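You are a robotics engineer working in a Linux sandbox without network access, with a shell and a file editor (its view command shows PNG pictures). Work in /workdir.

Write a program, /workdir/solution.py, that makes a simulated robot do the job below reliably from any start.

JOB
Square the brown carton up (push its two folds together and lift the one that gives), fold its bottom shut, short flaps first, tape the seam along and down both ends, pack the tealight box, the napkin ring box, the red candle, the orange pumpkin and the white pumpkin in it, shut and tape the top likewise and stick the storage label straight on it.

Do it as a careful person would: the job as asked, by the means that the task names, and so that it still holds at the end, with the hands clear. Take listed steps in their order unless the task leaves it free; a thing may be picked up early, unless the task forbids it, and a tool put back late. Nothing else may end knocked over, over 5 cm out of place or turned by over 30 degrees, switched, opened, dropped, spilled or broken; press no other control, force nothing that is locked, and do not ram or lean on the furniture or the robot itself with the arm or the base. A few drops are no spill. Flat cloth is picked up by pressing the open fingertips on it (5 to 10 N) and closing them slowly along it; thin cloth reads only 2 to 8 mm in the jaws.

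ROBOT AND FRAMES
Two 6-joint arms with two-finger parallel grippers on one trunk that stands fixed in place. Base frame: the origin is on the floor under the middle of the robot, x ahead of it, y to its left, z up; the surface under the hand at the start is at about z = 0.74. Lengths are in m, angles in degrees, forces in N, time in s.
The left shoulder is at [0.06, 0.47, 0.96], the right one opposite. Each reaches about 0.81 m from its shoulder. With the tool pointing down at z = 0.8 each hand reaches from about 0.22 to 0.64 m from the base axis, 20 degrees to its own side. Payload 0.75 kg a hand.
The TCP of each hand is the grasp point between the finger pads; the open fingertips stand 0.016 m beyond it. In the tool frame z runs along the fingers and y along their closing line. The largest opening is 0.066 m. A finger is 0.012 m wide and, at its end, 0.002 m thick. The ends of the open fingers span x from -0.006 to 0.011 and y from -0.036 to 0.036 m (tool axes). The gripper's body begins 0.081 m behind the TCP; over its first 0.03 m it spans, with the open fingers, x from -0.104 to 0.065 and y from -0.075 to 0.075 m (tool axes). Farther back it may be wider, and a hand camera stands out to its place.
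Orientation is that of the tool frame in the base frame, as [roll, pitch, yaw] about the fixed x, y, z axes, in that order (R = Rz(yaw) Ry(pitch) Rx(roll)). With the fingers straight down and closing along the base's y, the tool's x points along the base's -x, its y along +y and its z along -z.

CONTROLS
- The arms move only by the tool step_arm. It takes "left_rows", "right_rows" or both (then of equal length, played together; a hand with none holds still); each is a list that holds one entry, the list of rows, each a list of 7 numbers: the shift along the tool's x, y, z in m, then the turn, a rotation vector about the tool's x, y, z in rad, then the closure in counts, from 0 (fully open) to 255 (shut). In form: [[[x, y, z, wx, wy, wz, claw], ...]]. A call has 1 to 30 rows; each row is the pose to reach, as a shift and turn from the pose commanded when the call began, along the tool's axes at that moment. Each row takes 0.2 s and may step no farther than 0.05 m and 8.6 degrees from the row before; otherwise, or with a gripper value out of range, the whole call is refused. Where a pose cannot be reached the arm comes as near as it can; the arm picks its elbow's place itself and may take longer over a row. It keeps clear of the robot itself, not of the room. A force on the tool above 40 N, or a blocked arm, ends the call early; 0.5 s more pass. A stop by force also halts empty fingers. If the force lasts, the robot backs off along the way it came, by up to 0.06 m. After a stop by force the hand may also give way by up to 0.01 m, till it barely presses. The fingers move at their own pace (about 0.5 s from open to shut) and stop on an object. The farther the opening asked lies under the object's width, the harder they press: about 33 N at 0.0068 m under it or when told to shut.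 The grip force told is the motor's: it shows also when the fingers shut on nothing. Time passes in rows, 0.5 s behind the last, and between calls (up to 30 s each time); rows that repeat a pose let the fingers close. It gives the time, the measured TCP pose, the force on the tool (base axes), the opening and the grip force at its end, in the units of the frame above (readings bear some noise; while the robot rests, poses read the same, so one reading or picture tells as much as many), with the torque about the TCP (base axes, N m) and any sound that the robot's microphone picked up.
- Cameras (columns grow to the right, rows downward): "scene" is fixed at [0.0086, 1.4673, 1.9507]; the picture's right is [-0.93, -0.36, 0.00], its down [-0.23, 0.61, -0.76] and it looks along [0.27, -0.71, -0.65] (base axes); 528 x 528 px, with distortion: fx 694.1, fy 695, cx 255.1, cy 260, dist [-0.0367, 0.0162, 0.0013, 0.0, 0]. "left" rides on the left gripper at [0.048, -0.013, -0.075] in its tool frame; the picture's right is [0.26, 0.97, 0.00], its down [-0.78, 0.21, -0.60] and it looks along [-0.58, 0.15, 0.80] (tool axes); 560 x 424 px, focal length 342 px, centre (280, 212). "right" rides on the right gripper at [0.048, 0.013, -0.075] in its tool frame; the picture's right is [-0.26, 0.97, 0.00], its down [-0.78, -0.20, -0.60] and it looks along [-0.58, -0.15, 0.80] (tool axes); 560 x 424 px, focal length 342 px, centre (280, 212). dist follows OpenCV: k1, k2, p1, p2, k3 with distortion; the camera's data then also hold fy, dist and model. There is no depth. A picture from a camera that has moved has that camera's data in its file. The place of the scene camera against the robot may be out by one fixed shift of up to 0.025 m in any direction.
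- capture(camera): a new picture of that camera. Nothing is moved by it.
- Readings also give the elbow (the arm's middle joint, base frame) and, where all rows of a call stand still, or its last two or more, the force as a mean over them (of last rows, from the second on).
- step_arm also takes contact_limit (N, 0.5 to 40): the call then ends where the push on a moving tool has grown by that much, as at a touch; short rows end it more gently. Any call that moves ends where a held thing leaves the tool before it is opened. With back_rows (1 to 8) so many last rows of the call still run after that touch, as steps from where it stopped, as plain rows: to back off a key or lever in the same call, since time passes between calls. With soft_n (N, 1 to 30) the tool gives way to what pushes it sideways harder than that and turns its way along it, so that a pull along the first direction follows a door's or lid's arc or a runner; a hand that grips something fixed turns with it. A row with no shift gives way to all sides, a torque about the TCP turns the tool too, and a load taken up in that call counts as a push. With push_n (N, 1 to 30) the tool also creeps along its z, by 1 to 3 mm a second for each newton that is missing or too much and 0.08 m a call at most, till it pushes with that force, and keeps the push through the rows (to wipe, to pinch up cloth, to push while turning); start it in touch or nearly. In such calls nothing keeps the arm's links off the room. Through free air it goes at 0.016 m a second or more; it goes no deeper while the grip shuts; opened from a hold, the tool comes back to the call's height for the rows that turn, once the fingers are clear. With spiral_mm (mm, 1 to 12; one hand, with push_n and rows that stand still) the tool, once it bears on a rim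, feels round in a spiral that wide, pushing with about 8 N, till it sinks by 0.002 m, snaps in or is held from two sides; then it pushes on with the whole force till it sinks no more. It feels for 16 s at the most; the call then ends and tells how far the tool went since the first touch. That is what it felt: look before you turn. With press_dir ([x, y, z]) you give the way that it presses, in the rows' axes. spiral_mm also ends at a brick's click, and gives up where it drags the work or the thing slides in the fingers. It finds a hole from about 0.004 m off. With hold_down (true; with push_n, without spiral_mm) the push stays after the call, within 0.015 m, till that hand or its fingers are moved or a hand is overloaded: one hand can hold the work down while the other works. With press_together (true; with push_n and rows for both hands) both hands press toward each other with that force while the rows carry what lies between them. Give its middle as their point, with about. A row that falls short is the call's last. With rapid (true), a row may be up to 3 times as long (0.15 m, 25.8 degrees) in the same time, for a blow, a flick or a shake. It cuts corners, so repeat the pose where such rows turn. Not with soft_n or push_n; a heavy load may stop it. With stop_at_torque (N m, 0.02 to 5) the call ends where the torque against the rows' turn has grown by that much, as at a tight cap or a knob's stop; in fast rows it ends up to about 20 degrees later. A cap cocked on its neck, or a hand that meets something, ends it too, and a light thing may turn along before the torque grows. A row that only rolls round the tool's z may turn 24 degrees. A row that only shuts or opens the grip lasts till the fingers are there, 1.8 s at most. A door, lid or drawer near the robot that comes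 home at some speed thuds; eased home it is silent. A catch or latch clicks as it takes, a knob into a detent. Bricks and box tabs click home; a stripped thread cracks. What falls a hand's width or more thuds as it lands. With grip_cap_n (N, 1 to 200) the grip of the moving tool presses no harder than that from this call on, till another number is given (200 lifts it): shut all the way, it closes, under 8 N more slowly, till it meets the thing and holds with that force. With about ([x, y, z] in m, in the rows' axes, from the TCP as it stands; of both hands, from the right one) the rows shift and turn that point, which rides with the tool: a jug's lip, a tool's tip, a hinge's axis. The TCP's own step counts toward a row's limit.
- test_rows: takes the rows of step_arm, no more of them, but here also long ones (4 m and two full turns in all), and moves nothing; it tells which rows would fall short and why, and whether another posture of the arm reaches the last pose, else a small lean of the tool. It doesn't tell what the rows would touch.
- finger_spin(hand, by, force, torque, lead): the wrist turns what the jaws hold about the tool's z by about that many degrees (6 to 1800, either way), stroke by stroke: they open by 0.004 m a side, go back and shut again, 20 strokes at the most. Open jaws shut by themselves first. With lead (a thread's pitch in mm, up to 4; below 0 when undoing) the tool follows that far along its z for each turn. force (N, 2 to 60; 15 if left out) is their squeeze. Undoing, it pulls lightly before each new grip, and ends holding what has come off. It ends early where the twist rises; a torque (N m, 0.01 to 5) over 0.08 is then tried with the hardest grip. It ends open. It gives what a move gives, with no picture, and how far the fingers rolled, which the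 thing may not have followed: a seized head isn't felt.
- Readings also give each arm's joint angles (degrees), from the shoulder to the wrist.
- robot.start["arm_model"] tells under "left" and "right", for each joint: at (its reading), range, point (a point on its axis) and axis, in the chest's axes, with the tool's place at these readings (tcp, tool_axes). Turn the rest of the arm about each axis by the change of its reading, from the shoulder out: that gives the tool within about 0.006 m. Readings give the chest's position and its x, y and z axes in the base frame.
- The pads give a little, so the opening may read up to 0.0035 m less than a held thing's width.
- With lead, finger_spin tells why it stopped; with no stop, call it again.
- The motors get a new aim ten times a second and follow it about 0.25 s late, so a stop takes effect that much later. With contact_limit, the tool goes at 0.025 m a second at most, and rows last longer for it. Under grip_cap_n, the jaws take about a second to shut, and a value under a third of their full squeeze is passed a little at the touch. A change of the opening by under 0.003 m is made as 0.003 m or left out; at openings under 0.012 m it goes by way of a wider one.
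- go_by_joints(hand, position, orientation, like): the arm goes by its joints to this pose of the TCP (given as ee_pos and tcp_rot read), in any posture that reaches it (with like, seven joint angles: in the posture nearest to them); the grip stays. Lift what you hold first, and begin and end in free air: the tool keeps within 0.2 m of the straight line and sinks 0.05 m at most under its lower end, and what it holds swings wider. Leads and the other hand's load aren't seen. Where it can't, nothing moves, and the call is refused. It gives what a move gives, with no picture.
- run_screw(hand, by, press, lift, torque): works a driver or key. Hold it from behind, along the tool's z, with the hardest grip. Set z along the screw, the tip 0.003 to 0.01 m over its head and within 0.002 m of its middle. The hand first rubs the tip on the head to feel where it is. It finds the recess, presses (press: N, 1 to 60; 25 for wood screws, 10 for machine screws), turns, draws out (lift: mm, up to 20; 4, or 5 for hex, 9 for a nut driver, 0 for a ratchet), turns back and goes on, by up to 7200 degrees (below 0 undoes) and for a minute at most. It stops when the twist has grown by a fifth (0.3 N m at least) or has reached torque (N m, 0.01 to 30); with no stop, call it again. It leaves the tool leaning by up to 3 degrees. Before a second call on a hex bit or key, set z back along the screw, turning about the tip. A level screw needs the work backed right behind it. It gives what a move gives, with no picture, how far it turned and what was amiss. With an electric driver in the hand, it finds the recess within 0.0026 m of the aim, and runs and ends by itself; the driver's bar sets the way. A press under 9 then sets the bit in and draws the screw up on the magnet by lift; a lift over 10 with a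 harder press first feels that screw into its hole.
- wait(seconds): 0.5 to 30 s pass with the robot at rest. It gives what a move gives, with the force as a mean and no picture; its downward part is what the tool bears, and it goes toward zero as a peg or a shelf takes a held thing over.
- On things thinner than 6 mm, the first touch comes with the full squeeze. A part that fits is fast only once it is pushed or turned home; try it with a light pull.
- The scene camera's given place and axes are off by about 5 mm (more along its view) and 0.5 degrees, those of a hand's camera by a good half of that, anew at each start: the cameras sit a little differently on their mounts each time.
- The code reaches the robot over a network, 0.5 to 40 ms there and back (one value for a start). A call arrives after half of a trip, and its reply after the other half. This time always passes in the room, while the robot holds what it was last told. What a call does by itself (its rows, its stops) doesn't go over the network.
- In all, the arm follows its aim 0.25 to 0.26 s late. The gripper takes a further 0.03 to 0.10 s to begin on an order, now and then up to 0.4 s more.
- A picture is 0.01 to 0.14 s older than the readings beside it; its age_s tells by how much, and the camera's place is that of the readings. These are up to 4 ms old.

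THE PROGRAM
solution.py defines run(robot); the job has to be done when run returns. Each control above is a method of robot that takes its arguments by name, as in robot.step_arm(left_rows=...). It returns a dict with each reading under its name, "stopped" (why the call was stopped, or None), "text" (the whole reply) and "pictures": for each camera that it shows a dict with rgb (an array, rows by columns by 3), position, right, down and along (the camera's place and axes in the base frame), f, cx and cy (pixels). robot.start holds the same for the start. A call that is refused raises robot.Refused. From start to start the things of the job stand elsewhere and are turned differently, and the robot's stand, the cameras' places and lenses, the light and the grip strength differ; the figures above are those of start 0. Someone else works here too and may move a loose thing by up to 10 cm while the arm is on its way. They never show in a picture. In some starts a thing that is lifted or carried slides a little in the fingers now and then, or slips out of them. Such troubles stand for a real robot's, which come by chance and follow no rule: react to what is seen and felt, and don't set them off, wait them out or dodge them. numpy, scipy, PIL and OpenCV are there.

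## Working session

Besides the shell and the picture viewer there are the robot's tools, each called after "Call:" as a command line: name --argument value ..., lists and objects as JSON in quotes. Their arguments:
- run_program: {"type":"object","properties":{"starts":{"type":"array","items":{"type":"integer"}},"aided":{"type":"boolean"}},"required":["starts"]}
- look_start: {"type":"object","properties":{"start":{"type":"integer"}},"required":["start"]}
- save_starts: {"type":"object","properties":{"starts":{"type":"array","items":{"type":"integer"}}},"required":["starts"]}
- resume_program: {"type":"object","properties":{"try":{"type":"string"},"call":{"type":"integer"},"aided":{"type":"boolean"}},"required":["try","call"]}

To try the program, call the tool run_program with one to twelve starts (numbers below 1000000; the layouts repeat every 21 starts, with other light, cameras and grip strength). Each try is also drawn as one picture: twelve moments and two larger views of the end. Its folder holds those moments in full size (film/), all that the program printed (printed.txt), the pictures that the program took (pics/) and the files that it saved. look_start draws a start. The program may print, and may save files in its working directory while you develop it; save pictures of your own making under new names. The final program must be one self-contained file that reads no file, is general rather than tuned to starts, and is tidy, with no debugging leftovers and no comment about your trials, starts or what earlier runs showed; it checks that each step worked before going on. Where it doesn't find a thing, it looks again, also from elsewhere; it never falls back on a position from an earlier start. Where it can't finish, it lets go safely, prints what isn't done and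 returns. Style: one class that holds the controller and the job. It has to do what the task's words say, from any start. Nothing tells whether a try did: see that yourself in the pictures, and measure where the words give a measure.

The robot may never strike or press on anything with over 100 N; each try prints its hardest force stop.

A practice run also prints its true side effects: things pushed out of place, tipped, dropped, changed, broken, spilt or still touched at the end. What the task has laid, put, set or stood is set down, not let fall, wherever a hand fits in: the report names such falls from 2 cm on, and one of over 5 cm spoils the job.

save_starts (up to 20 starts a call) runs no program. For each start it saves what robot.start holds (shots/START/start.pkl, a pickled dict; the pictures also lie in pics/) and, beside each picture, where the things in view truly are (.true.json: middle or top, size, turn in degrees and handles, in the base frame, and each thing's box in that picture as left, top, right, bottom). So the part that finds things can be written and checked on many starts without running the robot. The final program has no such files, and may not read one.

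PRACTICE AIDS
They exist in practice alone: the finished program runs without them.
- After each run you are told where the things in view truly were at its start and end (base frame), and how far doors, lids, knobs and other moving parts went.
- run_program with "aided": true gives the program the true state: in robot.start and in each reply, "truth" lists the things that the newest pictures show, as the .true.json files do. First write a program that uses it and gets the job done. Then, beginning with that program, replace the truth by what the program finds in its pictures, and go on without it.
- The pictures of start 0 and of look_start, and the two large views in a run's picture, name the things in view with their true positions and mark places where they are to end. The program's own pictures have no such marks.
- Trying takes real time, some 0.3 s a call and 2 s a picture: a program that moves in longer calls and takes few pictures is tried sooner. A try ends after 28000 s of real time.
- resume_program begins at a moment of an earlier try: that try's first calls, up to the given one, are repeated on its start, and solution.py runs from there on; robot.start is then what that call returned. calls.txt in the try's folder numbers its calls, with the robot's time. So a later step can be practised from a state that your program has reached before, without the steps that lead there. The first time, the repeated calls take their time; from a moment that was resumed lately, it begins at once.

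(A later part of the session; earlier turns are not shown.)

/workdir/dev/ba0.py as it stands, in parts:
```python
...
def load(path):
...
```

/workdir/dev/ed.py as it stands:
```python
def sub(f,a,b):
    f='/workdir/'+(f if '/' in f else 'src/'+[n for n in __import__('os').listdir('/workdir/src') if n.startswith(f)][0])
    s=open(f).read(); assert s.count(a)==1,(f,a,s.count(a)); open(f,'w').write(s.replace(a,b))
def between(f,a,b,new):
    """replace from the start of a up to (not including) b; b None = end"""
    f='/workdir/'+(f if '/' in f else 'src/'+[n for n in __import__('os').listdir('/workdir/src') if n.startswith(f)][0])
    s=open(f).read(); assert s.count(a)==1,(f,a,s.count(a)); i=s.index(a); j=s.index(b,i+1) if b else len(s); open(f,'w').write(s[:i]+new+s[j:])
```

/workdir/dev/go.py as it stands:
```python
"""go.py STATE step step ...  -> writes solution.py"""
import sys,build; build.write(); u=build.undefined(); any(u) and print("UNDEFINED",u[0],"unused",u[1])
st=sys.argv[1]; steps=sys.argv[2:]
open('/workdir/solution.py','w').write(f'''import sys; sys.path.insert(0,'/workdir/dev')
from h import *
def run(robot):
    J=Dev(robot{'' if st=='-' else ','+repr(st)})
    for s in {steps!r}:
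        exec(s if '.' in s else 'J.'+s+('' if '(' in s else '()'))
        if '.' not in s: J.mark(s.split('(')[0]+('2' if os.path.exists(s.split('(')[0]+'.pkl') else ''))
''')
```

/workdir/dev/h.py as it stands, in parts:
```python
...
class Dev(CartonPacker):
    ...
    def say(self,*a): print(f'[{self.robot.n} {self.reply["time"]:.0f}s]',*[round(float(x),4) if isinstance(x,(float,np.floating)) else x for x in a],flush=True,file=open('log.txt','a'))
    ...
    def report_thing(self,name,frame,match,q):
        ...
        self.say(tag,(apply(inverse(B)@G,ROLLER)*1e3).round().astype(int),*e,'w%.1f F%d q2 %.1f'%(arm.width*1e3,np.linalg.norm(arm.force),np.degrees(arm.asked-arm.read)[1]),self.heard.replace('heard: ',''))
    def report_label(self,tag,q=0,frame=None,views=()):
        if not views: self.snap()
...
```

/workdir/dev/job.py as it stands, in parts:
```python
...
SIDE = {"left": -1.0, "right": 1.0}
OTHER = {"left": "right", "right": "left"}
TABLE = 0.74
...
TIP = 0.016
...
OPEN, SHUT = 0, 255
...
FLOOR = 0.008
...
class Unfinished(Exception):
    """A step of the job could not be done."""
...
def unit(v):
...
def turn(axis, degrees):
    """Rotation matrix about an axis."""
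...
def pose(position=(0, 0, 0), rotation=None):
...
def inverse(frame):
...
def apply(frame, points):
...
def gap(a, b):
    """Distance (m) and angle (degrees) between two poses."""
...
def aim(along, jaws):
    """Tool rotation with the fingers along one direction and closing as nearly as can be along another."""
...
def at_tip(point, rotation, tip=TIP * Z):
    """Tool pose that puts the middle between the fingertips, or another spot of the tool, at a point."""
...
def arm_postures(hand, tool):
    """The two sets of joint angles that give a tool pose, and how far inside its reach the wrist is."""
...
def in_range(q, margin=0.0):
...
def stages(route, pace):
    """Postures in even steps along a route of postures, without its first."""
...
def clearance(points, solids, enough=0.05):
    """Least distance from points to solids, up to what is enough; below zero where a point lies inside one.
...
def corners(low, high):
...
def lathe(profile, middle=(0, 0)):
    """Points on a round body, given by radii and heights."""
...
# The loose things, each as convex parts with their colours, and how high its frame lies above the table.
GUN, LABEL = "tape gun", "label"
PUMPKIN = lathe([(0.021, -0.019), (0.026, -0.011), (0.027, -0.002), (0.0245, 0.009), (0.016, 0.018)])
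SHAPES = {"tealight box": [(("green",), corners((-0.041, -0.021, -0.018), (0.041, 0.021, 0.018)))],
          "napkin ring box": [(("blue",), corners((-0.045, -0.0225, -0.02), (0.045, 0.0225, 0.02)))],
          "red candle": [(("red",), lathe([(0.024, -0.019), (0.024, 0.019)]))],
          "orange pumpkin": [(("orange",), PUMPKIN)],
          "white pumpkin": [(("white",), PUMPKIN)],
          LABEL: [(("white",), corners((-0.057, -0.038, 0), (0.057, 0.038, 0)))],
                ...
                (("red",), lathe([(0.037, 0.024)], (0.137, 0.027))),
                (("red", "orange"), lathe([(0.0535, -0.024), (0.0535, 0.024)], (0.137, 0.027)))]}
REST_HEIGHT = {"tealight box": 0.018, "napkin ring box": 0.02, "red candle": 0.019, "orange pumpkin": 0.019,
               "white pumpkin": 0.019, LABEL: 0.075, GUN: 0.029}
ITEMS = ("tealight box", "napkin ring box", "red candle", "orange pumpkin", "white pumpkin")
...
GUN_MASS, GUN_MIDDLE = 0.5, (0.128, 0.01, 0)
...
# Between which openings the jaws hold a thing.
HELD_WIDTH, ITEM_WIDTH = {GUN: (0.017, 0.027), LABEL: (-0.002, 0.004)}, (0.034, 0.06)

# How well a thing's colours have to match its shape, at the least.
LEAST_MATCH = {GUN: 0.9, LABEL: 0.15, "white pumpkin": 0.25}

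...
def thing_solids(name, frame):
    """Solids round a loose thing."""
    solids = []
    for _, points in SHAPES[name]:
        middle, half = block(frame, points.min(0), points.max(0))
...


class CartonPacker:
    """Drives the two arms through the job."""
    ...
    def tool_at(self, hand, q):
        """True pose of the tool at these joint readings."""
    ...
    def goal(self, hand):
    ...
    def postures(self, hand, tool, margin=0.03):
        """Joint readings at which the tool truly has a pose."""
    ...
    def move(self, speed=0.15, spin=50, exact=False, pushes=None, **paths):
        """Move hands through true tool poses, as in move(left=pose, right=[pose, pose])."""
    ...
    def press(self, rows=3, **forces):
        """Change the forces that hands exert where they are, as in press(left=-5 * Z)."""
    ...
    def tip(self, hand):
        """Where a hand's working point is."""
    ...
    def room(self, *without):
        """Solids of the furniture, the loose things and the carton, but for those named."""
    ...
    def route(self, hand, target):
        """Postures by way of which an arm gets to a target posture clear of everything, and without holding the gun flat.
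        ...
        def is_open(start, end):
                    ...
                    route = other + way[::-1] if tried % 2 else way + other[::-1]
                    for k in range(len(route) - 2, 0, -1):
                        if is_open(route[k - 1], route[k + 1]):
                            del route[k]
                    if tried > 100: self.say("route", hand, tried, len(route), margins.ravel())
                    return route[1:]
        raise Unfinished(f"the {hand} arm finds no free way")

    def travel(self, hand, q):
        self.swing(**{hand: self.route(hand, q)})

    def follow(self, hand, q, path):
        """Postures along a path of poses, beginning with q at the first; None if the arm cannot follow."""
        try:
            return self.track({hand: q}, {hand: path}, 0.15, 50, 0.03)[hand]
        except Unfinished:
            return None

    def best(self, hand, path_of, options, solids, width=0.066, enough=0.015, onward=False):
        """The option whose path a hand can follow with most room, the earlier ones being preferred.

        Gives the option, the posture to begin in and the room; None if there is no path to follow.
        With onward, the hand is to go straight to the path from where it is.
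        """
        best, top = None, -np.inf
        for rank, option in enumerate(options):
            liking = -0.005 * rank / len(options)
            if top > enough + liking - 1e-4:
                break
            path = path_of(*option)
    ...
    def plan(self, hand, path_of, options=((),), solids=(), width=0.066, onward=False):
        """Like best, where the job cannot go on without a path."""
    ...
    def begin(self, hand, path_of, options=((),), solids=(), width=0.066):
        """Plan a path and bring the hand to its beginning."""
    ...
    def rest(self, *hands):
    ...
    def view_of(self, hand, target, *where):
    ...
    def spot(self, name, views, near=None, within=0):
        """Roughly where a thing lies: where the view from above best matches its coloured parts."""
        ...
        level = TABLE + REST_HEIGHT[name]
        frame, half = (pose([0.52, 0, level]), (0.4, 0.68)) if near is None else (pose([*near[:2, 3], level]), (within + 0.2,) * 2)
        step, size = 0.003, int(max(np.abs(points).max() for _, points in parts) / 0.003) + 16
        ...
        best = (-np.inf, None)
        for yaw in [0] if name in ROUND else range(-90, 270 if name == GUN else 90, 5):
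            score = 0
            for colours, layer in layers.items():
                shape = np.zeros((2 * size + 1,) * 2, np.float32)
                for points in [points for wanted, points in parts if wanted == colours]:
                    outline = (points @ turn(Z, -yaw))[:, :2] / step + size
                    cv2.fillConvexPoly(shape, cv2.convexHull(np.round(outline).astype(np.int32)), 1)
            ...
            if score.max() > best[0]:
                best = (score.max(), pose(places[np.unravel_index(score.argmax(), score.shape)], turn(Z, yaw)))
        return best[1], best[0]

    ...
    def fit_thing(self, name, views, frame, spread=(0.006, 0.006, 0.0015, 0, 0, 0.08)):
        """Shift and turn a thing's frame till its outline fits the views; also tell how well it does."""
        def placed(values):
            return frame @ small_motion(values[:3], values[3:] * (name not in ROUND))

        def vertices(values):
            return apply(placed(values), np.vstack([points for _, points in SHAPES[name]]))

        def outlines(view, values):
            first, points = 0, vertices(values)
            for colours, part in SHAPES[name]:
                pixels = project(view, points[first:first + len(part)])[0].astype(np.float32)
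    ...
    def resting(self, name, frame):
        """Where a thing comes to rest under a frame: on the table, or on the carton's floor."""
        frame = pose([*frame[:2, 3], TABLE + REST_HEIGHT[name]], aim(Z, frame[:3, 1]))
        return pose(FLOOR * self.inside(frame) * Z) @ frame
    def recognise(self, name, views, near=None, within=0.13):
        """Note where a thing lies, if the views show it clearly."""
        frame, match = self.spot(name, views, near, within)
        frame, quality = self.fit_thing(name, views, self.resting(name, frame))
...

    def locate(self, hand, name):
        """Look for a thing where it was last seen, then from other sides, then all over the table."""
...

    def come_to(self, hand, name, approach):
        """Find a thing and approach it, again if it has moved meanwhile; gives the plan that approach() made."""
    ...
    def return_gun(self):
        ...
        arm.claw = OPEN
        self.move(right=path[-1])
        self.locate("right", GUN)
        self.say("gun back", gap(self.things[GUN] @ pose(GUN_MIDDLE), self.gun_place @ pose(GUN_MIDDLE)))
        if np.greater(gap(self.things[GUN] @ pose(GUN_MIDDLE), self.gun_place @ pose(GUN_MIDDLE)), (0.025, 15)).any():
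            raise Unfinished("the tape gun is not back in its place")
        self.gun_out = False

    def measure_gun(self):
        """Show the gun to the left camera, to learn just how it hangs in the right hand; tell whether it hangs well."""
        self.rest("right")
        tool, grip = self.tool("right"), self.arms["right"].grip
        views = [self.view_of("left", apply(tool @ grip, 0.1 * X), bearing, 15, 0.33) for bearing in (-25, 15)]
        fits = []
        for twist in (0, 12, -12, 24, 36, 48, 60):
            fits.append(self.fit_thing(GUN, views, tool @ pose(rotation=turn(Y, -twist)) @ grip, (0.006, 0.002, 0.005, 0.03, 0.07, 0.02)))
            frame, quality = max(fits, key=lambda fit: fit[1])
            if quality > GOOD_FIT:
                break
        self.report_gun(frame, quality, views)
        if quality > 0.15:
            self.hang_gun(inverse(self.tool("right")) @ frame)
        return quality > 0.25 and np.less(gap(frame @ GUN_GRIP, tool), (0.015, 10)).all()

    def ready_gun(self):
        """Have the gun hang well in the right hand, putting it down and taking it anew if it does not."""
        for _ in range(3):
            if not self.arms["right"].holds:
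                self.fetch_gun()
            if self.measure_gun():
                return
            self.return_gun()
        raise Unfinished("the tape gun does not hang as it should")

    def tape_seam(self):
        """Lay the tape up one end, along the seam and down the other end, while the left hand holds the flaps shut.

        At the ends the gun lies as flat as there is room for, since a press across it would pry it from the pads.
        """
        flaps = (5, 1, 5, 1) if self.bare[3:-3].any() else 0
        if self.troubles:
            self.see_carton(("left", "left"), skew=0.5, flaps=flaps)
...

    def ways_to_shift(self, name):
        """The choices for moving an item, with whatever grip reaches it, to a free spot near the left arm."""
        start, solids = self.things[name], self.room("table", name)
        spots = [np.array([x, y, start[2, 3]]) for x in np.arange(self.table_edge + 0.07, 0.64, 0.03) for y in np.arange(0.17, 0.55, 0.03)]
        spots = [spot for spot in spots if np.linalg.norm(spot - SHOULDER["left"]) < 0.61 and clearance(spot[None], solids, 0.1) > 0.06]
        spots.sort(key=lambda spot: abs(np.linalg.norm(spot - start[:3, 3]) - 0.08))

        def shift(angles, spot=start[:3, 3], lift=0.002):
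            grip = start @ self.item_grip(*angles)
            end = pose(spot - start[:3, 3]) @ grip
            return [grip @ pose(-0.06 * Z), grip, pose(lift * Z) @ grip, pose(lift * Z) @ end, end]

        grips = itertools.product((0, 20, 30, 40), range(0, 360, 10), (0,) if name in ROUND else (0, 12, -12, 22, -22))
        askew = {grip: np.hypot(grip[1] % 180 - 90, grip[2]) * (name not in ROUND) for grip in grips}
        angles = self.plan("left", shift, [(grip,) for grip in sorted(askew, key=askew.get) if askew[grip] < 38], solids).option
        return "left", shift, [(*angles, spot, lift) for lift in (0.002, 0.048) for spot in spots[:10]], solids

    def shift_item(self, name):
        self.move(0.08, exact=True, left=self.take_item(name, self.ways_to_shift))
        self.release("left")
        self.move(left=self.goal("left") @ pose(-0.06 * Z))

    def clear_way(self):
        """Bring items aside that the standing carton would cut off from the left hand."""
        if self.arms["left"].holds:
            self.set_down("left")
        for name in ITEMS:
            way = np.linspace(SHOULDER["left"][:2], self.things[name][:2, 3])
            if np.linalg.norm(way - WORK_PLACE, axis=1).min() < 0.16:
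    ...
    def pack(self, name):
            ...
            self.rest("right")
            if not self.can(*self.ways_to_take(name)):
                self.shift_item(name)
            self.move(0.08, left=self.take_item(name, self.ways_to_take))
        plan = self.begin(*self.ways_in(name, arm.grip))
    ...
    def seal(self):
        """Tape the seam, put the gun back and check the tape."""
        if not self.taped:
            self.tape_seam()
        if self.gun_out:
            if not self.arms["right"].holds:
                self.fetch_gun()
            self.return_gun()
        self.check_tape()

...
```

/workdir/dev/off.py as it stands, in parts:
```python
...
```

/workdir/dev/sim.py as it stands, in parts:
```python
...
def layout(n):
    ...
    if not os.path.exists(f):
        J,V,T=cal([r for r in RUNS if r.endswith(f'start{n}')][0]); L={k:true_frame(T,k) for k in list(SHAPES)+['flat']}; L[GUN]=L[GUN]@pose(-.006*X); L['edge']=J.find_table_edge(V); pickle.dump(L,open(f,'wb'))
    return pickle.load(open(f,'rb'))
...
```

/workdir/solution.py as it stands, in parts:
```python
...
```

View /tmp/a.png

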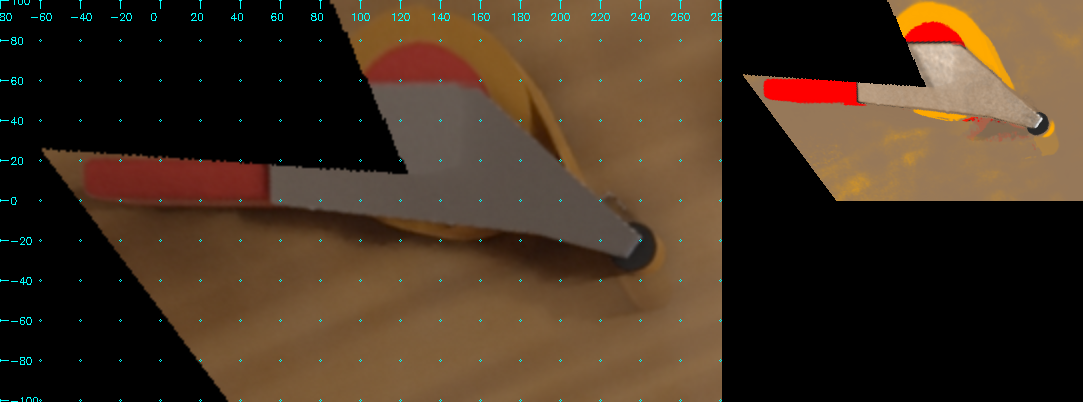

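```bash
cd /workdir/dev; python - <<'E'
from ed import *
sub('10','''GUN, LABEL = "tape gun", "label"
''','''GUN, FLIPPED, LABEL = "tape gun", "flipped tape gun", "label"
ROLL = lathe([(0.0535, -0.024), (0.0535, 0.024)], (0.137, 0.027))
''')
sub('10','''(("red", "orange"), lathe([(0.0535, -0.024), (0.0535, 0.024)], (0.137, 0.027)))]}''','''(("red", "orange"), ROLL)],
          FLIPPED: [(("red",), corners((-0.047, -0.0105, -0.014), (0.06, 0.0105, 0.014))),
                    (("red", "orange"), ROLL[ROLL[:, 1] > 0.05] * [1, -1, 1])]}''')
sub('10','LABEL: 0.075, GUN: 0.029}','LABEL: 0.075, GUN: 0.029, FLIPPED: 0.023}')
sub('10','''HELD_WIDTH, ITEM_WIDTH = {GUN: (0.017, 0.027), LABEL''','''HELD_WIDTH, ITEM_WIDTH = {GUN: (0.017, 0.027), FLIPPED: (0.017, 0.027), LABEL''')
sub('10','LEAST_MATCH = {GUN: 0.9, LABEL','LEAST_MATCH = {GUN: 0.9, FLIPPED: 0.8, LABEL')
between('10','    solids = []\n    for _, points in SHAPES[name]:','    solids = []\n    for _, points in SHAPES[name]:'[:0]+'    for _, points in SHAPES[name]:','''    if name == FLIPPED:
        return thing_solids(GUN, frame @ pose(rotation=turn(X, 180)))
    solids = []
''')
sub('30','(0.4, 0.68))','(0.4, 0.85))')
sub('30','270 if name == GUN else 90','270 if name in (GUN, FLIPPED) else 90')
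between('35','    def locate(self, hand, name):','    def come_to','''    def locate(self, hand, *names):
        """Look for a thing where it was last seen, then from other sides, then all over the table.

        Several names stand for the ways in which it may lie; gives the one that is found.
        """
        def found():
            return next((name for name in names if self.recognise(name, views, near)), None)

        views, known = [], {name: self.things.pop(name) for name in names if name in self.things}
        solids = [solid for name, frame in known.items() for solid in thing_solids(name, frame)]
        raise NotImplementedError

''')
E
grep -n "self.locate\|\.locate(" ../src/*.py h.py
```

```text
../src/35_things.py:34:            self.locate(hand, name)
../src/50_tape.py:66:        self.locate("right", GUN)
../src/90_job.py:13:            self.locate("left" if name in ITEMS else "right", name)
```

```bash
cd /workdir/dev; python - <<'E'
from ed import *
sub('10','''ROLL[ROLL[:, 1] > 0.05] * [1, -1, 1])]}''','''ROLL[ROLL[:, 1] > 0.05])]}''')
sub('10','''FLIPPED: (0.017, 0.027), ''','')
sub('10','''    if name == FLIPPED:
        return thing_solids(GUN, frame @ pose(rotation=turn(X, 180)))
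''','')
sub('30','''            score = 0
            for colours, layer in layers.items():''','''            score, turned = 0, turn(Z, yaw) @ turn(X, 180 * (name == FLIPPED))
            for colours, layer in layers.items():''')
sub('30','(points @ turn(Z, -yaw))[:, :2]','(points @ turned.T)[:, :2]')
sub('30','score.shape)], turn(Z, yaw)))','score.shape)], turned))')
sub('30','''        """Shift and turn a thing's frame till its outline fits the views; also tell how well it does."""
''','''        """Shift and turn a thing's frame till its outline fits the views; also tell how well it does."""
        parts = SHAPES[FLIPPED if name == GUN and frame[2, 2] < -0.95 else name]

''')
sub('30','np.vstack([points for _, points in SHAPES[name]])','np.vstack([points for _, points in parts])')
sub('30','for colours, part in SHAPES[name]:','for colours, part in parts:')
between('35','        frame, match = self.spot(name, views, near, within)','    def come_to','''        for look in (GUN, FLIPPED) if name == GUN else (name,):
            frame, match = self.spot(look, views, near, within)
            frame, quality = self.fit_thing(name, views, pose(FLOOR * self.inside(frame) * Z) @ frame)
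            self.report_thing(name, frame, match, quality)
            if match > LEAST_MATCH.get(look, 0.4) and quality > (0.35 if self.inside(frame) else 0.25):
                self.things[name] = frame
                return True
        return False

    def locate(self, hand, name):
        """Look for a thing where it was last seen, then from other sides, then all over the table."""
        last = self.things.get(name)
        views = []
        for where in ((0, 62, 0.3), (35, 55, 0.38), (-35, 55, 0.38)) if last is not None else ():
            views.append(self.view_of(hand, apply(last, SHAPES[name][-1][1].mean(0)), *where))
            if self.recognise(name, views, last):
                return
        self.rest(OTHER[hand])
        for x, y in ((0.35, 0.15), (0.58, 0.15), (0.58, 0.4), (0.58, 0.65), (0.35, 0.65), (0.35, 0.4)):
            views.append(self.view_of(hand, np.array([x, -SIDE[hand] * y, TABLE]), 0, 62, 0.4))
        if not self.recognise(name, views):
            raise Unfinished(f"the {name} is not to be seen")

''')
sub('50','''        self.move(right=path[-1])
        self.locate("right", GUN)
        self.say("gun back", gap(self.things[GUN] @ pose(GUN_MIDDLE), self.gun_place @ pose(GUN_MIDDLE)))
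        if np.greater(gap(self.things[GUN] @ pose(GUN_MIDDLE), self.gun_place @ pose(GUN_MIDDLE)), (0.025, 15)).any():
            raise Unfinished("the tape gun is not back in its place")
        self.gun_out = False
''','''        self.move(right=path[-1])
        self.tidy_gun()

    def tidy_gun(self):
        """See to it that the gun lies in its place."""
        for _ in range(3):
            self.locate("right", GUN)
            self.say("gun back", gap(self.things[GUN] @ pose(GUN_MIDDLE), self.gun_place @ pose(GUN_MIDDLE)))
            if np.less(gap(self.things[GUN] @ pose(GUN_MIDDLE), self.gun_place @ pose(GUN_MIDDLE)), (0.025, 15)).all():
                self.gun_out = False
                return
            self.bring_gun_home()
        raise Unfinished("the tape gun is not back in its place")

    def bring_gun_home(self):
        """Lift the stray gun by its handle, so that it swings down between the pads, and lay it in its place, head first."""
        def station(frame, slope, pitch, lift=0.0, head=0.25):
            place = apply(self.resting(GUN, frame), [head, 0, lift - 0.029] + turn(Y, slope) @ [-0.25, 0, frame[2, 3] - TABLE])
            return np.array([*place, np.degrees(np.arctan2(-frame[0, 1], frame[1, 1])), pitch])

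        def dangle(first, second, jaws, round_by):
            stray, home = self.things[GUN], self.gun_place
            up = [station(stray, *stage) + [0, 0, 0, round_by, 0]
                  for stage in ((0, first), (25, first), (50, (first + second) / 2), (72, second), (72, second, 0.06))]
            down = [station(home, 72, 0, 0.06), station(home, 72, 35, 0.04),
                    *[station(home, slope, slope / 2, 0, 0.225) for slope in (72, 60, 45, 30)], station(home, 15, 5), station(home, 0, 0)]
            path = [at_tip(stage[:3], turn(Z, stage[3]) @ turn(Y, -stage[4]) @ aim(-Z, jaws * Y), 0.01 * Z)
                    for stage in (*up, *np.linspace(up[-1], down[0], 6)[1:-1], *down)]
            return [path[0] @ pose(-0.07 * Z), *path, path[-1] @ pose(-0.07 * Z)]

        arm = self.arms["right"]
        arm.claw, arm.point = OPEN, TIP * Z
        options = list(itertools.product((0, 25, -25, 45, -45), (0, 30, -30), (1, -1), (0, 360, -360)))
        path = self.come_to("right", GUN, lambda: self.begin("right", dangle, options, self.room(GUN))).path
        self.move(0.06, exact=True, right=path[1])
        self.grasp("right", GUN, 16)
        for stretch, share in ((path[2:5], 0.5), (path[5:12], 1), (path[12:-1], 0.45)):
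            for tool in stretch:
                self.move(0.08, pushes={"right": share * 9.81 * GUN_MASS * Z}, right=tool)
                self.report_dangle()
        self.press(right=0 * Z)
        self.release("right")
        self.things[GUN] = self.gun_place
        self.move(right=path[-1])
''')
sub('50','''            if not self.arms["right"].holds:
                self.fetch_gun()
            if self.measure_gun():''','''            if not self.arms["right"].holds:
                self.fetch_gun()
            if self.measure_gun():''')
sub('90','''        if not self.taped:
            self.tape_seam()
        if self.gun_out:
            if not self.arms["right"].holds:
                self.fetch_gun()
            self.return_gun()
''','''        if self.gun_out and not self.arms["right"].holds:
            self.tidy_gun()
        if not self.taped:
            self.tape_seam()
        if self.gun_out:
            self.return_gun()
''')
sub('35','''        frame = pose([*frame[:2, 3], TABLE + REST_HEIGHT[name]], aim(Z, frame[:3, 1]))''','''        frame = pose([*frame[:2, 3], TABLE + REST_HEIGHT[name]], aim(Z, np.copysign(1, frame[2, 2]) * frame[:3, 1]))''')
sub('15','''                    for k in range(len(route) - 2, 0, -1):
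                        if is_open(route[k - 1], route[k + 1]):
                            del route[k]
                    if tried > 100: self.say("route", hand, tried, len(route), margins.ravel())
                    return route[1:]
        raise Unfinished(f"the {hand} arm finds no free way")
''','''                    if tried > 100: self.say("route", hand, tried, len(route), margins.ravel())
                    return self.straighten(hand, route, is_open)[1:]
        raise Unfinished(f"the {hand} arm finds no free way")

    def straighten(self, hand, route, is_open):
        """Cut a route's corners; what the hand holds is to go a short way, low and over the table."""
        arm = self.arms[hand]

        def effort(way):
            places = np.array([apply(self.tool_at(hand, q), arm.point / 2) for q in (way[0], *stages(way, 1))])
            risks = 1 + 4 * (places[1:, 2] - TABLE) + 40 * np.maximum(self.table_edge + 0.12 - places[1:, 0], 0)
            return np.linalg.norm(np.diff(places, axis=0), axis=1) @ risks + 0.03 * np.abs(np.diff(way, axis=0)).sum()

        for _ in range(6 if arm.holds else 1):
            for k in range(len(route) - 2, 0, -1):
                if is_open(route[k - 1], route[k + 1]):
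                    del route[k]
                    continue
                for _ in range(25 if arm.holds else 0):
                    toward = route[k - 1] + self.dice.uniform(size=6) * (route[k + 1] - route[k - 1]) - route[k]
                    way = [route[k - 1], self.dice.normal(route[k] + self.dice.uniform(size=6) ** 3 * toward, 0.08), route[k + 1]]
                    if in_range(way[1], 0.01) and effort(way) < effort(route[k - 1:k + 2]) and is_open(*way[:2]) and is_open(*way[1:]):
                        route[k] = way[1]
        return route
''')
sub('dev/h.py','''    def report_label(''','''    def report_dangle(self):
        g=self.robot.T.get('red tape gun'); arm=self.arms['right']; hd=np.array(g['handles'][0]); d=np.array(g['centre'])-hd
        self.say('dangle','' if 'red tape gun' in self.robot.fresh else 'old',((hd-self.tip('right'))*1e3).round().astype(int),'slope %.0f hd %.0f foot %.3f'%(np.degrees(np.arcsin(-unit(d)[2])),np.degrees(np.arctan2(d[1],d[0])),g['foot_top_z'][0]),'e',((self.tool('right')-self.goal('right'))[:3,3]*1e3).round().astype(int),'w%.1f'%(arm.width*1e3),arm.force.round())
    def report_label(''')
E
echo 'Sim.report_dangle=lambda *a:0
Sim.inside=lambda s,f:CartonPacker.inside(s,f)' >> sim_stubs.py
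cat > x_w.py <<'E'
from off import *
J=state('087_start2/trouble2'); J.fake_width=.022
V=[pickle.load(open(f'/workdir/runs/087_start2/v/{n:04d}_right.pkl','rb')) for n in (327,330,333,336)]
for v in V: v.tints=None
for look in (GUN,FLIPPED):
    F,m=CartonPacker.spot(J,look,V); G,q=CartonPacker.fit_thing(J,GUN,V,F); print(look,m,q,F[:3,3],G[:3,3],yaw(G))
F,m=CartonPacker.spot(J,GUN,V,G,.1); print('as normal',m,CartonPacker.fit_thing(J,GUN,V,F)[1])
import copy
rng=np.random.default_rng(0)
for k in range(16):
    J=state('087_start2/trouble2'); J.fake_width=.022
    if k: f=rng.integers(2); y=rng.uniform(-180,180); G=pose([rng.uniform(.35,.6),rng.uniform(-.65,-.4),TABLE+.029-.006*f],turn(Z,y)@turn(X,180*f))@pose(-.12*X)
    J.things[GUN]=G; out=io.StringIO(); t=time.time()
    try:
        with contextlib.redirect_stdout(out): J.bring_gun_home()
        r=out.getvalue().strip()[18:]
    except Unfinished as e: r=str(e)
    print(G[:2,3].round(2),round(yaw(G)),round(G[2,2]),r,round(time.time()-t))
E
python x_w.py
```

```text
Traceback (most recent call last):
  File "/workdir/dev/x_w.py", line 2, in <module>
    J=state('087_start2/trouble2'); J.fake_width=.022
  File "/workdir/dev/off.py", line 5, in state
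    J=Sim(layout(5)); R=J.robot; d=pickle.load(open('/workdir/runs/'+name+'.pkl','rb')); d.pop('_n'); J.T=d.pop('_T')
  File "/workdir/dev/sim.py", line 27, in __init__
    s.table_edge=L['edge']; s.carton=lying_carton(L['flat'],2); s.things={k:L[k] for k in SHAPES}
                                                                            ~^^^
KeyError: 'flipped tape gun'
```

```bash
cd /workdir/dev; sed -i 's/s.things={k:L\[k\] for k in SHAPES}/s.things={k:L[k] for k in SHAPES if k in L}/; s/for k in list(SHAPES)+/for k in [GUN,LABEL,*ITEMS]+/' sim.py; python x_w.py
```

```text
tape gun 0.7749661 0.04932880877076236 [ 0.312 -0.325  0.769] [ 0.3094 -0.321   0.7696] -149.73949826127867
flipped tape gun 1.4829493 0.44921641661203804 [ 0.567 -0.67   0.763] [ 0.5614 -0.6585  0.7634] 109.5291707172957
as normal 0.48820746 0.32497151855051115
[ 0.56 -0.66] 110 -1 the right hand has no reach for its dangle 0
[ 0.35 -0.53] -83 -1 the right hand has no reach for its dangle 0
[ 0.62 -0.61] 113 -1 the right hand has no reach for its dangle 0
[ 0.47 -0.48] 16 -1 the right hand has no reach for its dangle 0
[ 0.68 -0.64] -179 -1 the right hand has no reach for its dangle 0
[ 0.62 -0.41] -117 -1 the right hand has no reach for its dangle 0
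[ 0.42 -0.53] -72 -1 the right hand has no reach for its dangle 0
[ 0.45 -0.6 ] 61 1 the right hand has no reach for its dangle 0
[ 0.51 -0.32] -42 1 the right hand has no reach for its dangle 0
[ 0.45 -0.65] 54 1 the right hand has no reach for its dangle 0
[ 0.61 -0.43] -131 -1 the right hand has no reach for its dangle 0
[ 0.45 -0.41] -5 1 the right hand has no reach for its dangle 0
[ 0.42 -0.48] -51 1 the right hand has no reach for its dangle 0
[ 0.38 -0.33] -58 -1 the right hand has no reach for its dangle 0
[ 0.52 -0.51] -98 -1 the right hand has no reach for its dangle 0
[ 0.44 -0.55] 103 1 the right hand has no reach for its dangle 0
```

```bash
cd /workdir/dev; cat > x_w2.py <<'E'
from off import *
J=state('087_start2/trouble2'); J.fake_width=.022
J.things[GUN]=pose([.5614,-.6585,.7634],turn(Z,109.5)@turn(X,180))
def best(hand,path_of,options,*a,**k):
    for T in path_of(*options[0]): print(T[:3,3],[np.degrees(q).round() for q in arm_postures(hand,T)[0]],round(arm_postures(hand,T)[1],3),len(J.postures(hand,T)))
    raise SystemExit
J.best=best; J.bring_gun_home()
E
python x_w2.py
```

```text
[ 0.5614 -0.6585  0.8434] [array([-21.,  44.,  64.,   0.,  72.,  50.]), array([ -21.,   44.,   64., -180.,  -72., -130.])] 0.064 1
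[ 0.5614 -0.6585  0.7734] [array([-21.,  50.,  67.,   0.,  63.,  50.]), array([ -21.,   50.,   67., -180.,  -63., -130.])] 0.07 1
[ 0.5503 -0.6271  0.8769] [array([-18.,  37.,  70.,   0.,  73.,  53.]), array([ -18.,   37.,   70., -180.,  -73., -127.])] 0.078 1
[ 0.5256 -0.5574  0.9566] [array([-11.,  24.,  76.,   0.,  80.,  60.]), array([ -11.,   24.,   76., -180.,  -80., -120.])] 0.093 1
[ 0.4963 -0.4747  0.995 ] [array([-1., 16., 81.,  0., 83., 70.]), array([  -1.,   16.,   81., -180.,  -83., -110.])] 0.11 1
[ 0.4963 -0.4747  1.055 ] [array([-1., 15., 71.,  0., 94., 70.]), array([  -1.,   15.,   71., -180.,  -94., -110.])] 0.079 1
[ 0.516  -0.469   1.0556] [array([ 0., 20., 64.,  0., 96., 54.]), array([   0.,   20.,   64., -180.,  -96., -126.])] 0.063 1
[ 0.5357 -0.4633  1.0562] [array([ 1., 25., 56.,  0., 99., 39.]), array([   1.,   25.,   56., -180.,  -99., -141.])] 0.046 1
[ 0.5554 -0.4576  1.0568] [array([  1.,  30.,  46.,   0., 103.,  23.]), array([   1.,   30.,   46., -180., -103., -157.])] 0.028 1
[ 0.575  -0.4519  1.0574] [array([  2.,  38.,  33.,   0., 109.,   8.]), array([   2.,   38.,   33., -180., -109., -172.])] 0.011 1
[ 0.5947 -0.4462  1.058 ] [array([  3.,  50.,  11.,   0., 119.,  -8.]), array([   3.,   50.,   11., -180., -119.,  172.])] -0.007 0
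[ 0.5891 -0.4472  1.0362] [array([  0.,  12.,  86.,   8.,  48., -14.]), array([   0.,   12.,   86., -172.,  -48.,  166.])] 0.125 1
[ 0.5644 -0.4519  0.9961] [array([ -1.,   8.,  99.,  11.,  37., -18.]), array([  -1.,    8.,   99., -169.,  -37.,  162.])] 0.169 2
[ 0.5155 -0.461   0.9817] [array([ -2.,   3., 107.,   9.,  41., -18.]), array([  -2.,    3.,  107., -171.,  -41.,  162.])] 0.199 2
[ 0.4606 -0.4714  0.9495] [array([ -3.,  -1., 116.,   7.,  43., -18.]), array([  -3.,   -1.,  116., -173.,  -43.,  162.])] 0.236 1
[ 0.4161 -0.4797  0.9034] [array([ -4.,  -1., 124.,   5.,  42., -18.]), array([  -4.,   -1.,  124., -175.,  -42.,  162.])] 0.271 1
[ 0.4099 -0.4809  0.8467] [array([ -2.,  10., 122.,   2.,  43., -14.]), array([  -2.,   10.,  122., -178.,  -43.,  166.])] 0.262 1
[ 0.394  -0.4839  0.7831] [array([ -2.,  19., 124.,   0.,  37., -13.]), array([  -2.,   19.,  124., -180.,  -37.,  167.])] 0.271 1
[ 0.394  -0.4839  0.8531] [array([ -2.,   9., 121.,   0.,  50., -13.]), array([  -2.,    9.,  121., -180.,  -50.,  167.])] 0.259 1
```

```bash
cd /workdir/dev; python - <<'E'
from ed import *
sub('50','[station(home, 72, 0, 0.06), station(home, 72, 35, 0.04),','[station(home, 72, 10, 0.06, 0.2), station(home, 72, 45, 0.04, 0.225),')
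E
python x_w.py
```

```text
tape gun 0.7749661 0.04932880877076236 [ 0.312 -0.325  0.769] [ 0.3094 -0.321   0.7696] -149.73949826127867
flipped tape gun 1.4829493 0.44921641661203804 [ 0.567 -0.67   0.763] [ 0.5614 -0.6585  0.7634] 109.5291707172957
as normal 0.48820746 0.32497151855051115
[ 0.56 -0.66] 110 -1 [0, 0, 1, 0] 17
grasp tape gun 0.023 0 0
[ 0.35 -0.53] -83 -1 [0, 0, 1, 0] 17
grasp tape gun 0.023 0 0
[ 0.62 -0.61] 113 -1 [0, 0, 1, 0] 17
grasp tape gun 0.023 0 0
[ 0.47 -0.48] 16 -1 the right hand has no reach for its dangle 0
[ 0.68 -0.64] -179 -1 [25, 0, -1, 0] 16
grasp tape gun 0.023 0 0
[ 0.62 -0.41] -117 -1 [45, 0, 1, 0] 13
grasp tape gun 0.023 0 1
[ 0.42 -0.53] -72 -1 [0, 0, 1, 0] 17
grasp tape gun 0.023 0 0
[ 0.45 -0.6 ] 61 1 [0, 0, 1, 0] 23
grasp tape gun 0.023 0 0
[ 0.51 -0.32] -42 1 [0, 30, 1, 0] 23
grasp tape gun 0.023 0 0
[ 0.45 -0.65] 54 1 [0, 0, 1, 0] 23
grasp tape gun 0.023 0 0
[ 0.61 -0.43] -131 -1 [25, 0, -1, 0] 16
grasp tape gun 0.023 0 1
[ 0.45 -0.41] -5 1 [0, 30, 1, 0] 23
grasp tape gun 0.023 0 0
[ 0.42 -0.48] -51 1 [0, 0, 1, 0] 23
grasp tape gun 0.023 0 0
[ 0.38 -0.33] -58 -1 [0, 0, 1, 0] 17
grasp tape gun 0.023 0 0
[ 0.52 -0.51] -98 -1 [0, 0, 1, 0] 17
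grasp tape gun 0.023 0 0
[ 0.44 -0.55] 103 1 [0, 0, 1, 0] 23
grasp tape gun 0.023 0 0
```

```bash
cd /workdir/dev; python - <<'E'
from ed import *
between('50','        def station(frame, slope, pitch, lift=0.0, head=0.25):','            path = [at_tip(stage[:3]','''        def station(frame, slope, pitch, drag=0.0, lift=0.0):
            head = [0.25 - drag * min(1, slope / 50), 0, lift - REST_HEIGHT[GUN]]
            place = apply(self.resting(GUN, frame), head + turn(Y, slope) @ [-0.25, 0, frame[2, 3] - TABLE])
            return np.array([*place, np.degrees(np.arctan2(-frame[0, 1], frame[1, 1])), pitch])

        def dangle(drag, first, second, jaws, round_by):
            up = [station(self.things[GUN], slope, np.interp(slope, [25, 72], [first, second]), drag, lift) + [0, 0, 0, round_by, 0]
                  for slope, lift in ((0, 0), (25, 0), (50, 0), (72, 0), (72, 0.06))]
            down = [station(self.gun_place, *stage) for stage in (
                (72, 10, 0.05, 0.06), (72, 45, 0.025, 0.04), *[(slope, slope / 2, 0.025) for slope in (72, 60, 45, 30, 15, 0)])]
''')
sub('50','itertools.product((0, 25, -25, 45, -45), (0, 30, -30)','itertools.product((0, 0.14), (0, 25, -25, 45, -45), (0, 30, -30)')
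E
python x_w.py | grep -c "no reach"; grep -n "STEP pack_teal" -A48 ../runs/087_start3/log.txt | grep -E "plan|grasp|TROUBLE|see teal|!!" | cut -c1-150;  python - <<'E'
import pickle,sys
sys.path.insert(0,'/workdir/dev')
from h import *
T=pickle.load(open('/workdir/runs/087_start3/take_stock.pkl','rb'))['_T']
for k in ITEMS: print(k,T[k]['centre'],T[k]['yaw'])
E
```

```text
0
200-[404 728s] see tealight box m0.84 q0.90 [ 3.  1. -2.] y0
201-[404 728s] plan left shift [(30, 290, -22)] 35
202-[404 728s] plan left shift [(30, 290, -22), array([0.579 , 0.35  , 0.7559]), 0.048] 27
203-[406 731s] see tealight box m0.00 q0.71 [ 3.  0. -1.] y-0
204-[411 738s] grasp tealight box 0.0506 9.0
205-[412] !! step_arm stopped in row 4 (left hand): the held thing left the tool; the commanded pose is now the measured one []
206-[414 742s] TROUBLE 2 pack_tealight a move fell short: stopped in row 4 (left hand): the held thing left the tool; the commanded pose is now the me
210-[426 762s] see tealight box m0.00 q0.05 [-384. -125.    8.] y-18
211-[426 762s] see tealight box m0.02 q0.12 [-407. -127.    9.] y-20
214-[430 767s] see tealight box m0.82 q0.86 [ 3.  1. -1.] y1
215-[430 767s] plan left shift [(30, 90, -22)] 32
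216-[430 767s] plan left shift [(30, 90, -22), array([0.579 , 0.35  , 0.7571]), 0.048] 28
217-[432 770s] see tealight box m0.00 q0.80 [ 3. -0. -1.] y-0
218-[434 775s] grasp tealight box 0.0481 9.2
219-[435] !! step_arm stopped in row 4 (left hand): the held thing left the tool; the commanded pose is now the measured one []
220-[437 779s] TROUBLE 3 pack_tealight a move fell short: stopped in row 4 (left hand): the held thing left the tool; the commanded pose is now the me
224-[449 799s] see tealight box m0.00 q0.08 [-390. -161.    8.] y22
225-[449 799s] see tealight box m0.02 q0.08 [-401. -120.    8.] y-16
228-[453 804s] see tealight box m0.85 q0.84 [ 2.  1. -1.] y0
229-[453 804s] plan left shift [(40, 110, -12)] 24
230-[453 804s] plan left shift [(40, 110, -12), array([0.579 , 0.35  , 0.7566]), 0.048] 24
231-[455 808s] see tealight box m0.00 q0.68 [ 2.  0. -1.] y-0
232-[457 812s] grasp tealight box 0.0428 9.0
233-[466 826s] see tealight box m0.87 q0.79 [ 2.  1. -1.] y-0
234-[466 826s] plan left take [0, 90] 38
235-[468 830s] see tealight box m0.00 q0.87 [ 2.  1. -2.] y-0
236-[471 836s] grasp tealight box 0.0409 10.0
237-[472 837s] plan left lower [0, -1, 0.048, -6] 6
244-[482 857s] see tealight box m0.56 q0.67 [ 0. -1.  1.] y3
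tealight box [0.663, 0.127, 0.758] 75.0
napkin ring box [0.313, 0.28, 0.76] -95.0
red candle [0.636, 0.271, 0.761] -51.0
orange pumpkin [0.439, 0.178, 0.762] 4.0
white pumpkin [0.523, 0.253, 0.762] 107.0
```

```bash
cd /workdir/dev; python - <<'E'
from ed import *
between('60','    def ways_to_shift(self, name):','    def shift_item','''    def ways_to_shift(self, name):
        """The choices for moving an item to a free spot near the left arm.

        A box that can only be gripped askew is not lifted, but turned on the table to point more toward that arm.
        """
        start, solids = self.things[name], self.room("table", name)
        spots = [np.array([x, y, start[2, 3]]) for x in np.arange(self.table_edge + 0.07, 0.64, 0.03) for y in np.arange(0.17, 0.55, 0.03)]
        spots = [spot for spot in spots if np.linalg.norm(spot - SHOULDER["left"]) < 0.61 and clearance(spot[None], solids, 0.1) > 0.06]
        spots.sort(key=lambda spot: abs(np.linalg.norm(spot - start[:3, 3]) - 0.08))

        def shift(angles, spot=start[:3, 3], lift=0.001, yaw=0):
            grip = start @ self.item_grip(*angles)
            end = pose(spot, turn(Z, yaw)) @ pose(-start[:3, 3]) @ grip
            return [grip @ pose(-0.06 * Z), grip, pose(lift * Z) @ grip, pose(lift * Z) @ end, end]

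        grips = itertools.product((0, 20, 30, 40), range(0, 360, 10), (0,) if name in ROUND else (0, 12, -12, 22, -22))
        askew = {grip: np.hypot(grip[1] % 180 - 90, grip[2]) * (name not in ROUND) for grip in grips}
        angles, = self.plan("left", shift, [(grip,) for grip in sorted(askew, key=askew.get) if askew[grip] < 38], solids).option
        if askew[angles] < 13:
            return "left", shift, [(angles, spot, lift) for lift in (0.048, 0.002) for spot in spots[:10]], solids
        home = apply(inverse(start), SHOULDER["left"])
        yaw = np.degrees(np.arctan(home[1] / home[0]))
        return "left", shift, [(angles, start[:3, 3], 0.001, share * by) for share in (0.8, 0.5) for by in (yaw, yaw - np.copysign(180, yaw))], solids

''')
sub('60','        for name in ITEMS:\n            way =','        for name in 2 * ITEMS:\n            way =')
sub('60','''            if not self.can(*self.ways_to_take(name)):
                self.shift_item(name)
''','''            for _ in range(3):
                if self.can(*self.ways_to_take(name)):
                    break
                self.shift_item(name)
''')
E
cat > x_w2.py <<'E'
from off import *
rng=np.random.default_rng(1)
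for k in range(12):
    J=state('087_start3/set_upright'); n='tealight box'; out=io.StringIO()
    if k: a=rng.uniform(-.6,.1); J.things[n]=pose(SHOULDER['left']*[1,1,0]+rng.uniform(.62,.72)*np.array([np.cos(a),np.sin(a),0])+.758*Z,turn(Z,rng.uniform(-90,90))); del J.things['red candle']
    G=J.things[n]
    try:
        with contextlib.redirect_stdout(out): J.pack(n)
        r=''
    except Unfinished as e: r=str(e)
    print(G[:2,3].round(2),round(yaw(G)),r,[re.sub(r'array|np.float64|(?<=\.\d\d)\d+| ','',l[10:]) for l in out.getvalue().split('\n') if 'array' in l or 'take' in l])
E
python x_w2.py
```

```text
[0.66 0.13] 74  ['shift[(30,290,-22),([0.66,0.12,0.75]),0.00,(38.26)]34', 'shift[(40,270,-12),([0.57,0.35,0.75]),0.04]25', 'take[0,90]32']
[0.75 0.3 ] -64 the left hand has no reach for its shift ['shift[(40,100,-22),([0.75,0.29,0.75]),0.00,(25.10)]50']
[0.71 0.51] -14  ['take[20,90]50']
[0.72 0.46] 9  ['take[30,90]50']
[0.64 0.09] 7  ['shift[(40,90,12),([0.45,0.32,0.75]),0.04]15', 'take[0,90]21']
[0.71 0.22] -35  ['shift[(40,90,0),([0.60,0.32,0.75]),0.04]21', 'take[0,90]27']
[0.67 0.29] -17  ['take[20,90]49']
[0.64 0.18] 45  ['shift[(20,90,12),([0.60,0.32,0.75]),0.04]29', 'take[0,90]50']
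[0.67 0.21] 87  ['shift[(30,280,-12),([0.67,0.20,0.75]),0.00,(56.26)]34', 'take[30,-90]37']
[0.75 0.52] 7  ['shift[(40,90,0),([0.60,0.38,0.75]),0.04]47', 'take[0,90]50']
[0.64 0.22] 85  ['shift[(0,90,12),([0.60,0.32,0.75]),0.04]26', 'take[0,90]32']
[0.67 0.32] 22  ['take[20,90]50']
```

```bash
cd /workdir/dev; grep MARK ../runs/087_start2/log.txt | tail -5; python go.py 087_start2/trouble1 'J.recover()' 'J.go_on(1)'
```

```text
[308 529s] MARK trouble1
[338 573s] MARK trouble2
[367 613s] MARK trouble3
[396 653s] MARK trouble4
[404 663s] MARK let_go
```

Call:
resume_program --try "087_start2" --call 308 --aided true

```text
start 2: the program ran to its end; ended at 910 s after 251 calls; force stops 0; side effects: none; picture: runs/092_start2/film.png
truly, at the start (base frame, m): brown carton middle [0.5, -0.015, 0.742], turned -90.0 degrees; tealight box middle [0.458, 0.287, 0.758], turned 24.0 degrees; brown carton inside top [0.45, -0.015, 0.828], turned -90.0 degrees; napkin ring box middle [0.707, 0.177, 0.76], turned -99.0 degrees; red candle middle [0.455, 0.159, 0.761], turned -153.0 degrees; orange pumpkin middle [0.454, 0.38, 0.762], turned 103.0 degrees; white pumpkin middle [0.367, 0.191, 0.762], turned 41.0 degrees; storage label middle [0.725, -0.44, 0.815], turned -90.0 degrees; brown carton front bottom flap middle [0.401, -0.015, 0.742], turned to 0.0 degrees (shut 90.0, open 0.0); brown carton left bottom flap middle [0.405, 0.02, 0.749], turned to 0.0 degrees (shut 90.0, open 0.0); brown carton back bottom flap middle [0.401, -0.185, 0.752], turned to 0.0 degrees (shut 90.0, open 0.0); brown carton left wall middle [0.5, 0.02, 0.749], turned to 2.0 degrees (shut 90.0, open 0.0); brown carton back wall middle [0.5, -0.185, 0.752], turned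 to 178.0 degrees (shut 90.0, open 0.0); brown carton left top flap middle [0.595, 0.02, 0.749], turned to 0.0 degrees (shut 90.0, open 0.0); brown carton front top flap middle [0.599, -0.015, 0.742], turned to 0.0 degrees (shut 90.0, open 0.0); brown carton back top flap middle [0.599, -0.185, 0.752], turned to 0.0 degrees (shut 90.0, open 0.0)
truly, at the end (base frame, m): brown carton middle [0.336, -0.112, 0.881], turned -43.0 degrees; tealight box middle [0.458, 0.287, 0.758], turned 24.0 degrees; brown carton inside top [0.395, -0.049, 0.931], turned -43.0 degrees; napkin ring box middle [0.707, 0.177, 0.76], turned -99.0 degrees; red candle middle [0.455, 0.159, 0.761], turned -153.0 degrees; orange pumpkin middle [0.454, 0.38, 0.762], turned 103.0 degrees; white pumpkin middle [0.367, 0.191, 0.762], turned 41.0 degrees; storage label middle [0.725, -0.44, 0.815], turned -90.0 degrees; brown carton front bottom flap middle [0.365, -0.081, 0.937], turned to 90.2 degrees (shut 90.0, open 0.0); brown carton front top flap middle [0.336, -0.112, 0.783], turned to 0.8 degrees (shut 90.0, open 0.0); brown carton left wall middle [0.309, 0.032, 0.881], turned to 87.7 degrees (shut 90.0, open 0.0); brown carton right wall middle [0.486, -0.135, 0.881], turned to 87.7 degrees (shut 90.0, open 0.0); brown carton left bottom flap middle [0.339, 0.001, 0.933], turned to 90.0 degrees (shut 90.0, open 0.0)
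truly, parts that move: brown carton front bottom flap turns from 90 (shut) to 0 (open) degrees: 0 at the start, -2.9 to 90.3 on the way, 90.2 at the end; brown carton left bottom flap turns from 90 (shut) to 0 (open) degrees: 0 at the start, 0 to 136.2 on the way, 90 at the end; brown carton back bottom flap turns from 90 (shut) to 0 (open) degrees: 0 at the start, -3.3 to 90.3 on the way, 90.3 at the end; brown carton left wall turns from 90 (shut) to 0 (open) degrees: 2 at the start, 2 to 135 on the way, 87.7 at the end; brown carton back wall turns from 90 (shut) to 0 (open) degrees: 178 at the start, 45 to 178 on the way, 92.3 at the end; brown carton left top flap turns from 90 (shut) to 0 (open) degrees: 0 at the start, 0 to 0.1 on the way, 0.1 at the end; brown carton front top flap turns from 90 (shut) to 0 (open) degrees: 0 at the start, -2.6 to 5.5 on the way, 0.8 at the end; brown carton back top flap turns from 90 (shut) to 0 (open) degrees: 0 at the start, 0 to 4.2 on the way, 0.6 at the end
resumed 308 529.1 529.1
Not done: tape the bottom and put the gun back; lay it down; set it upright; pack the tealight box; pack the napkin ring box; pack the red candle; pack the orange pumpkin; pack the white pumpkin; fold the top's short flaps; fold the top's long flaps; tape the top and put the gun back; lay the label on; press the label on; bring the hands clear.
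```

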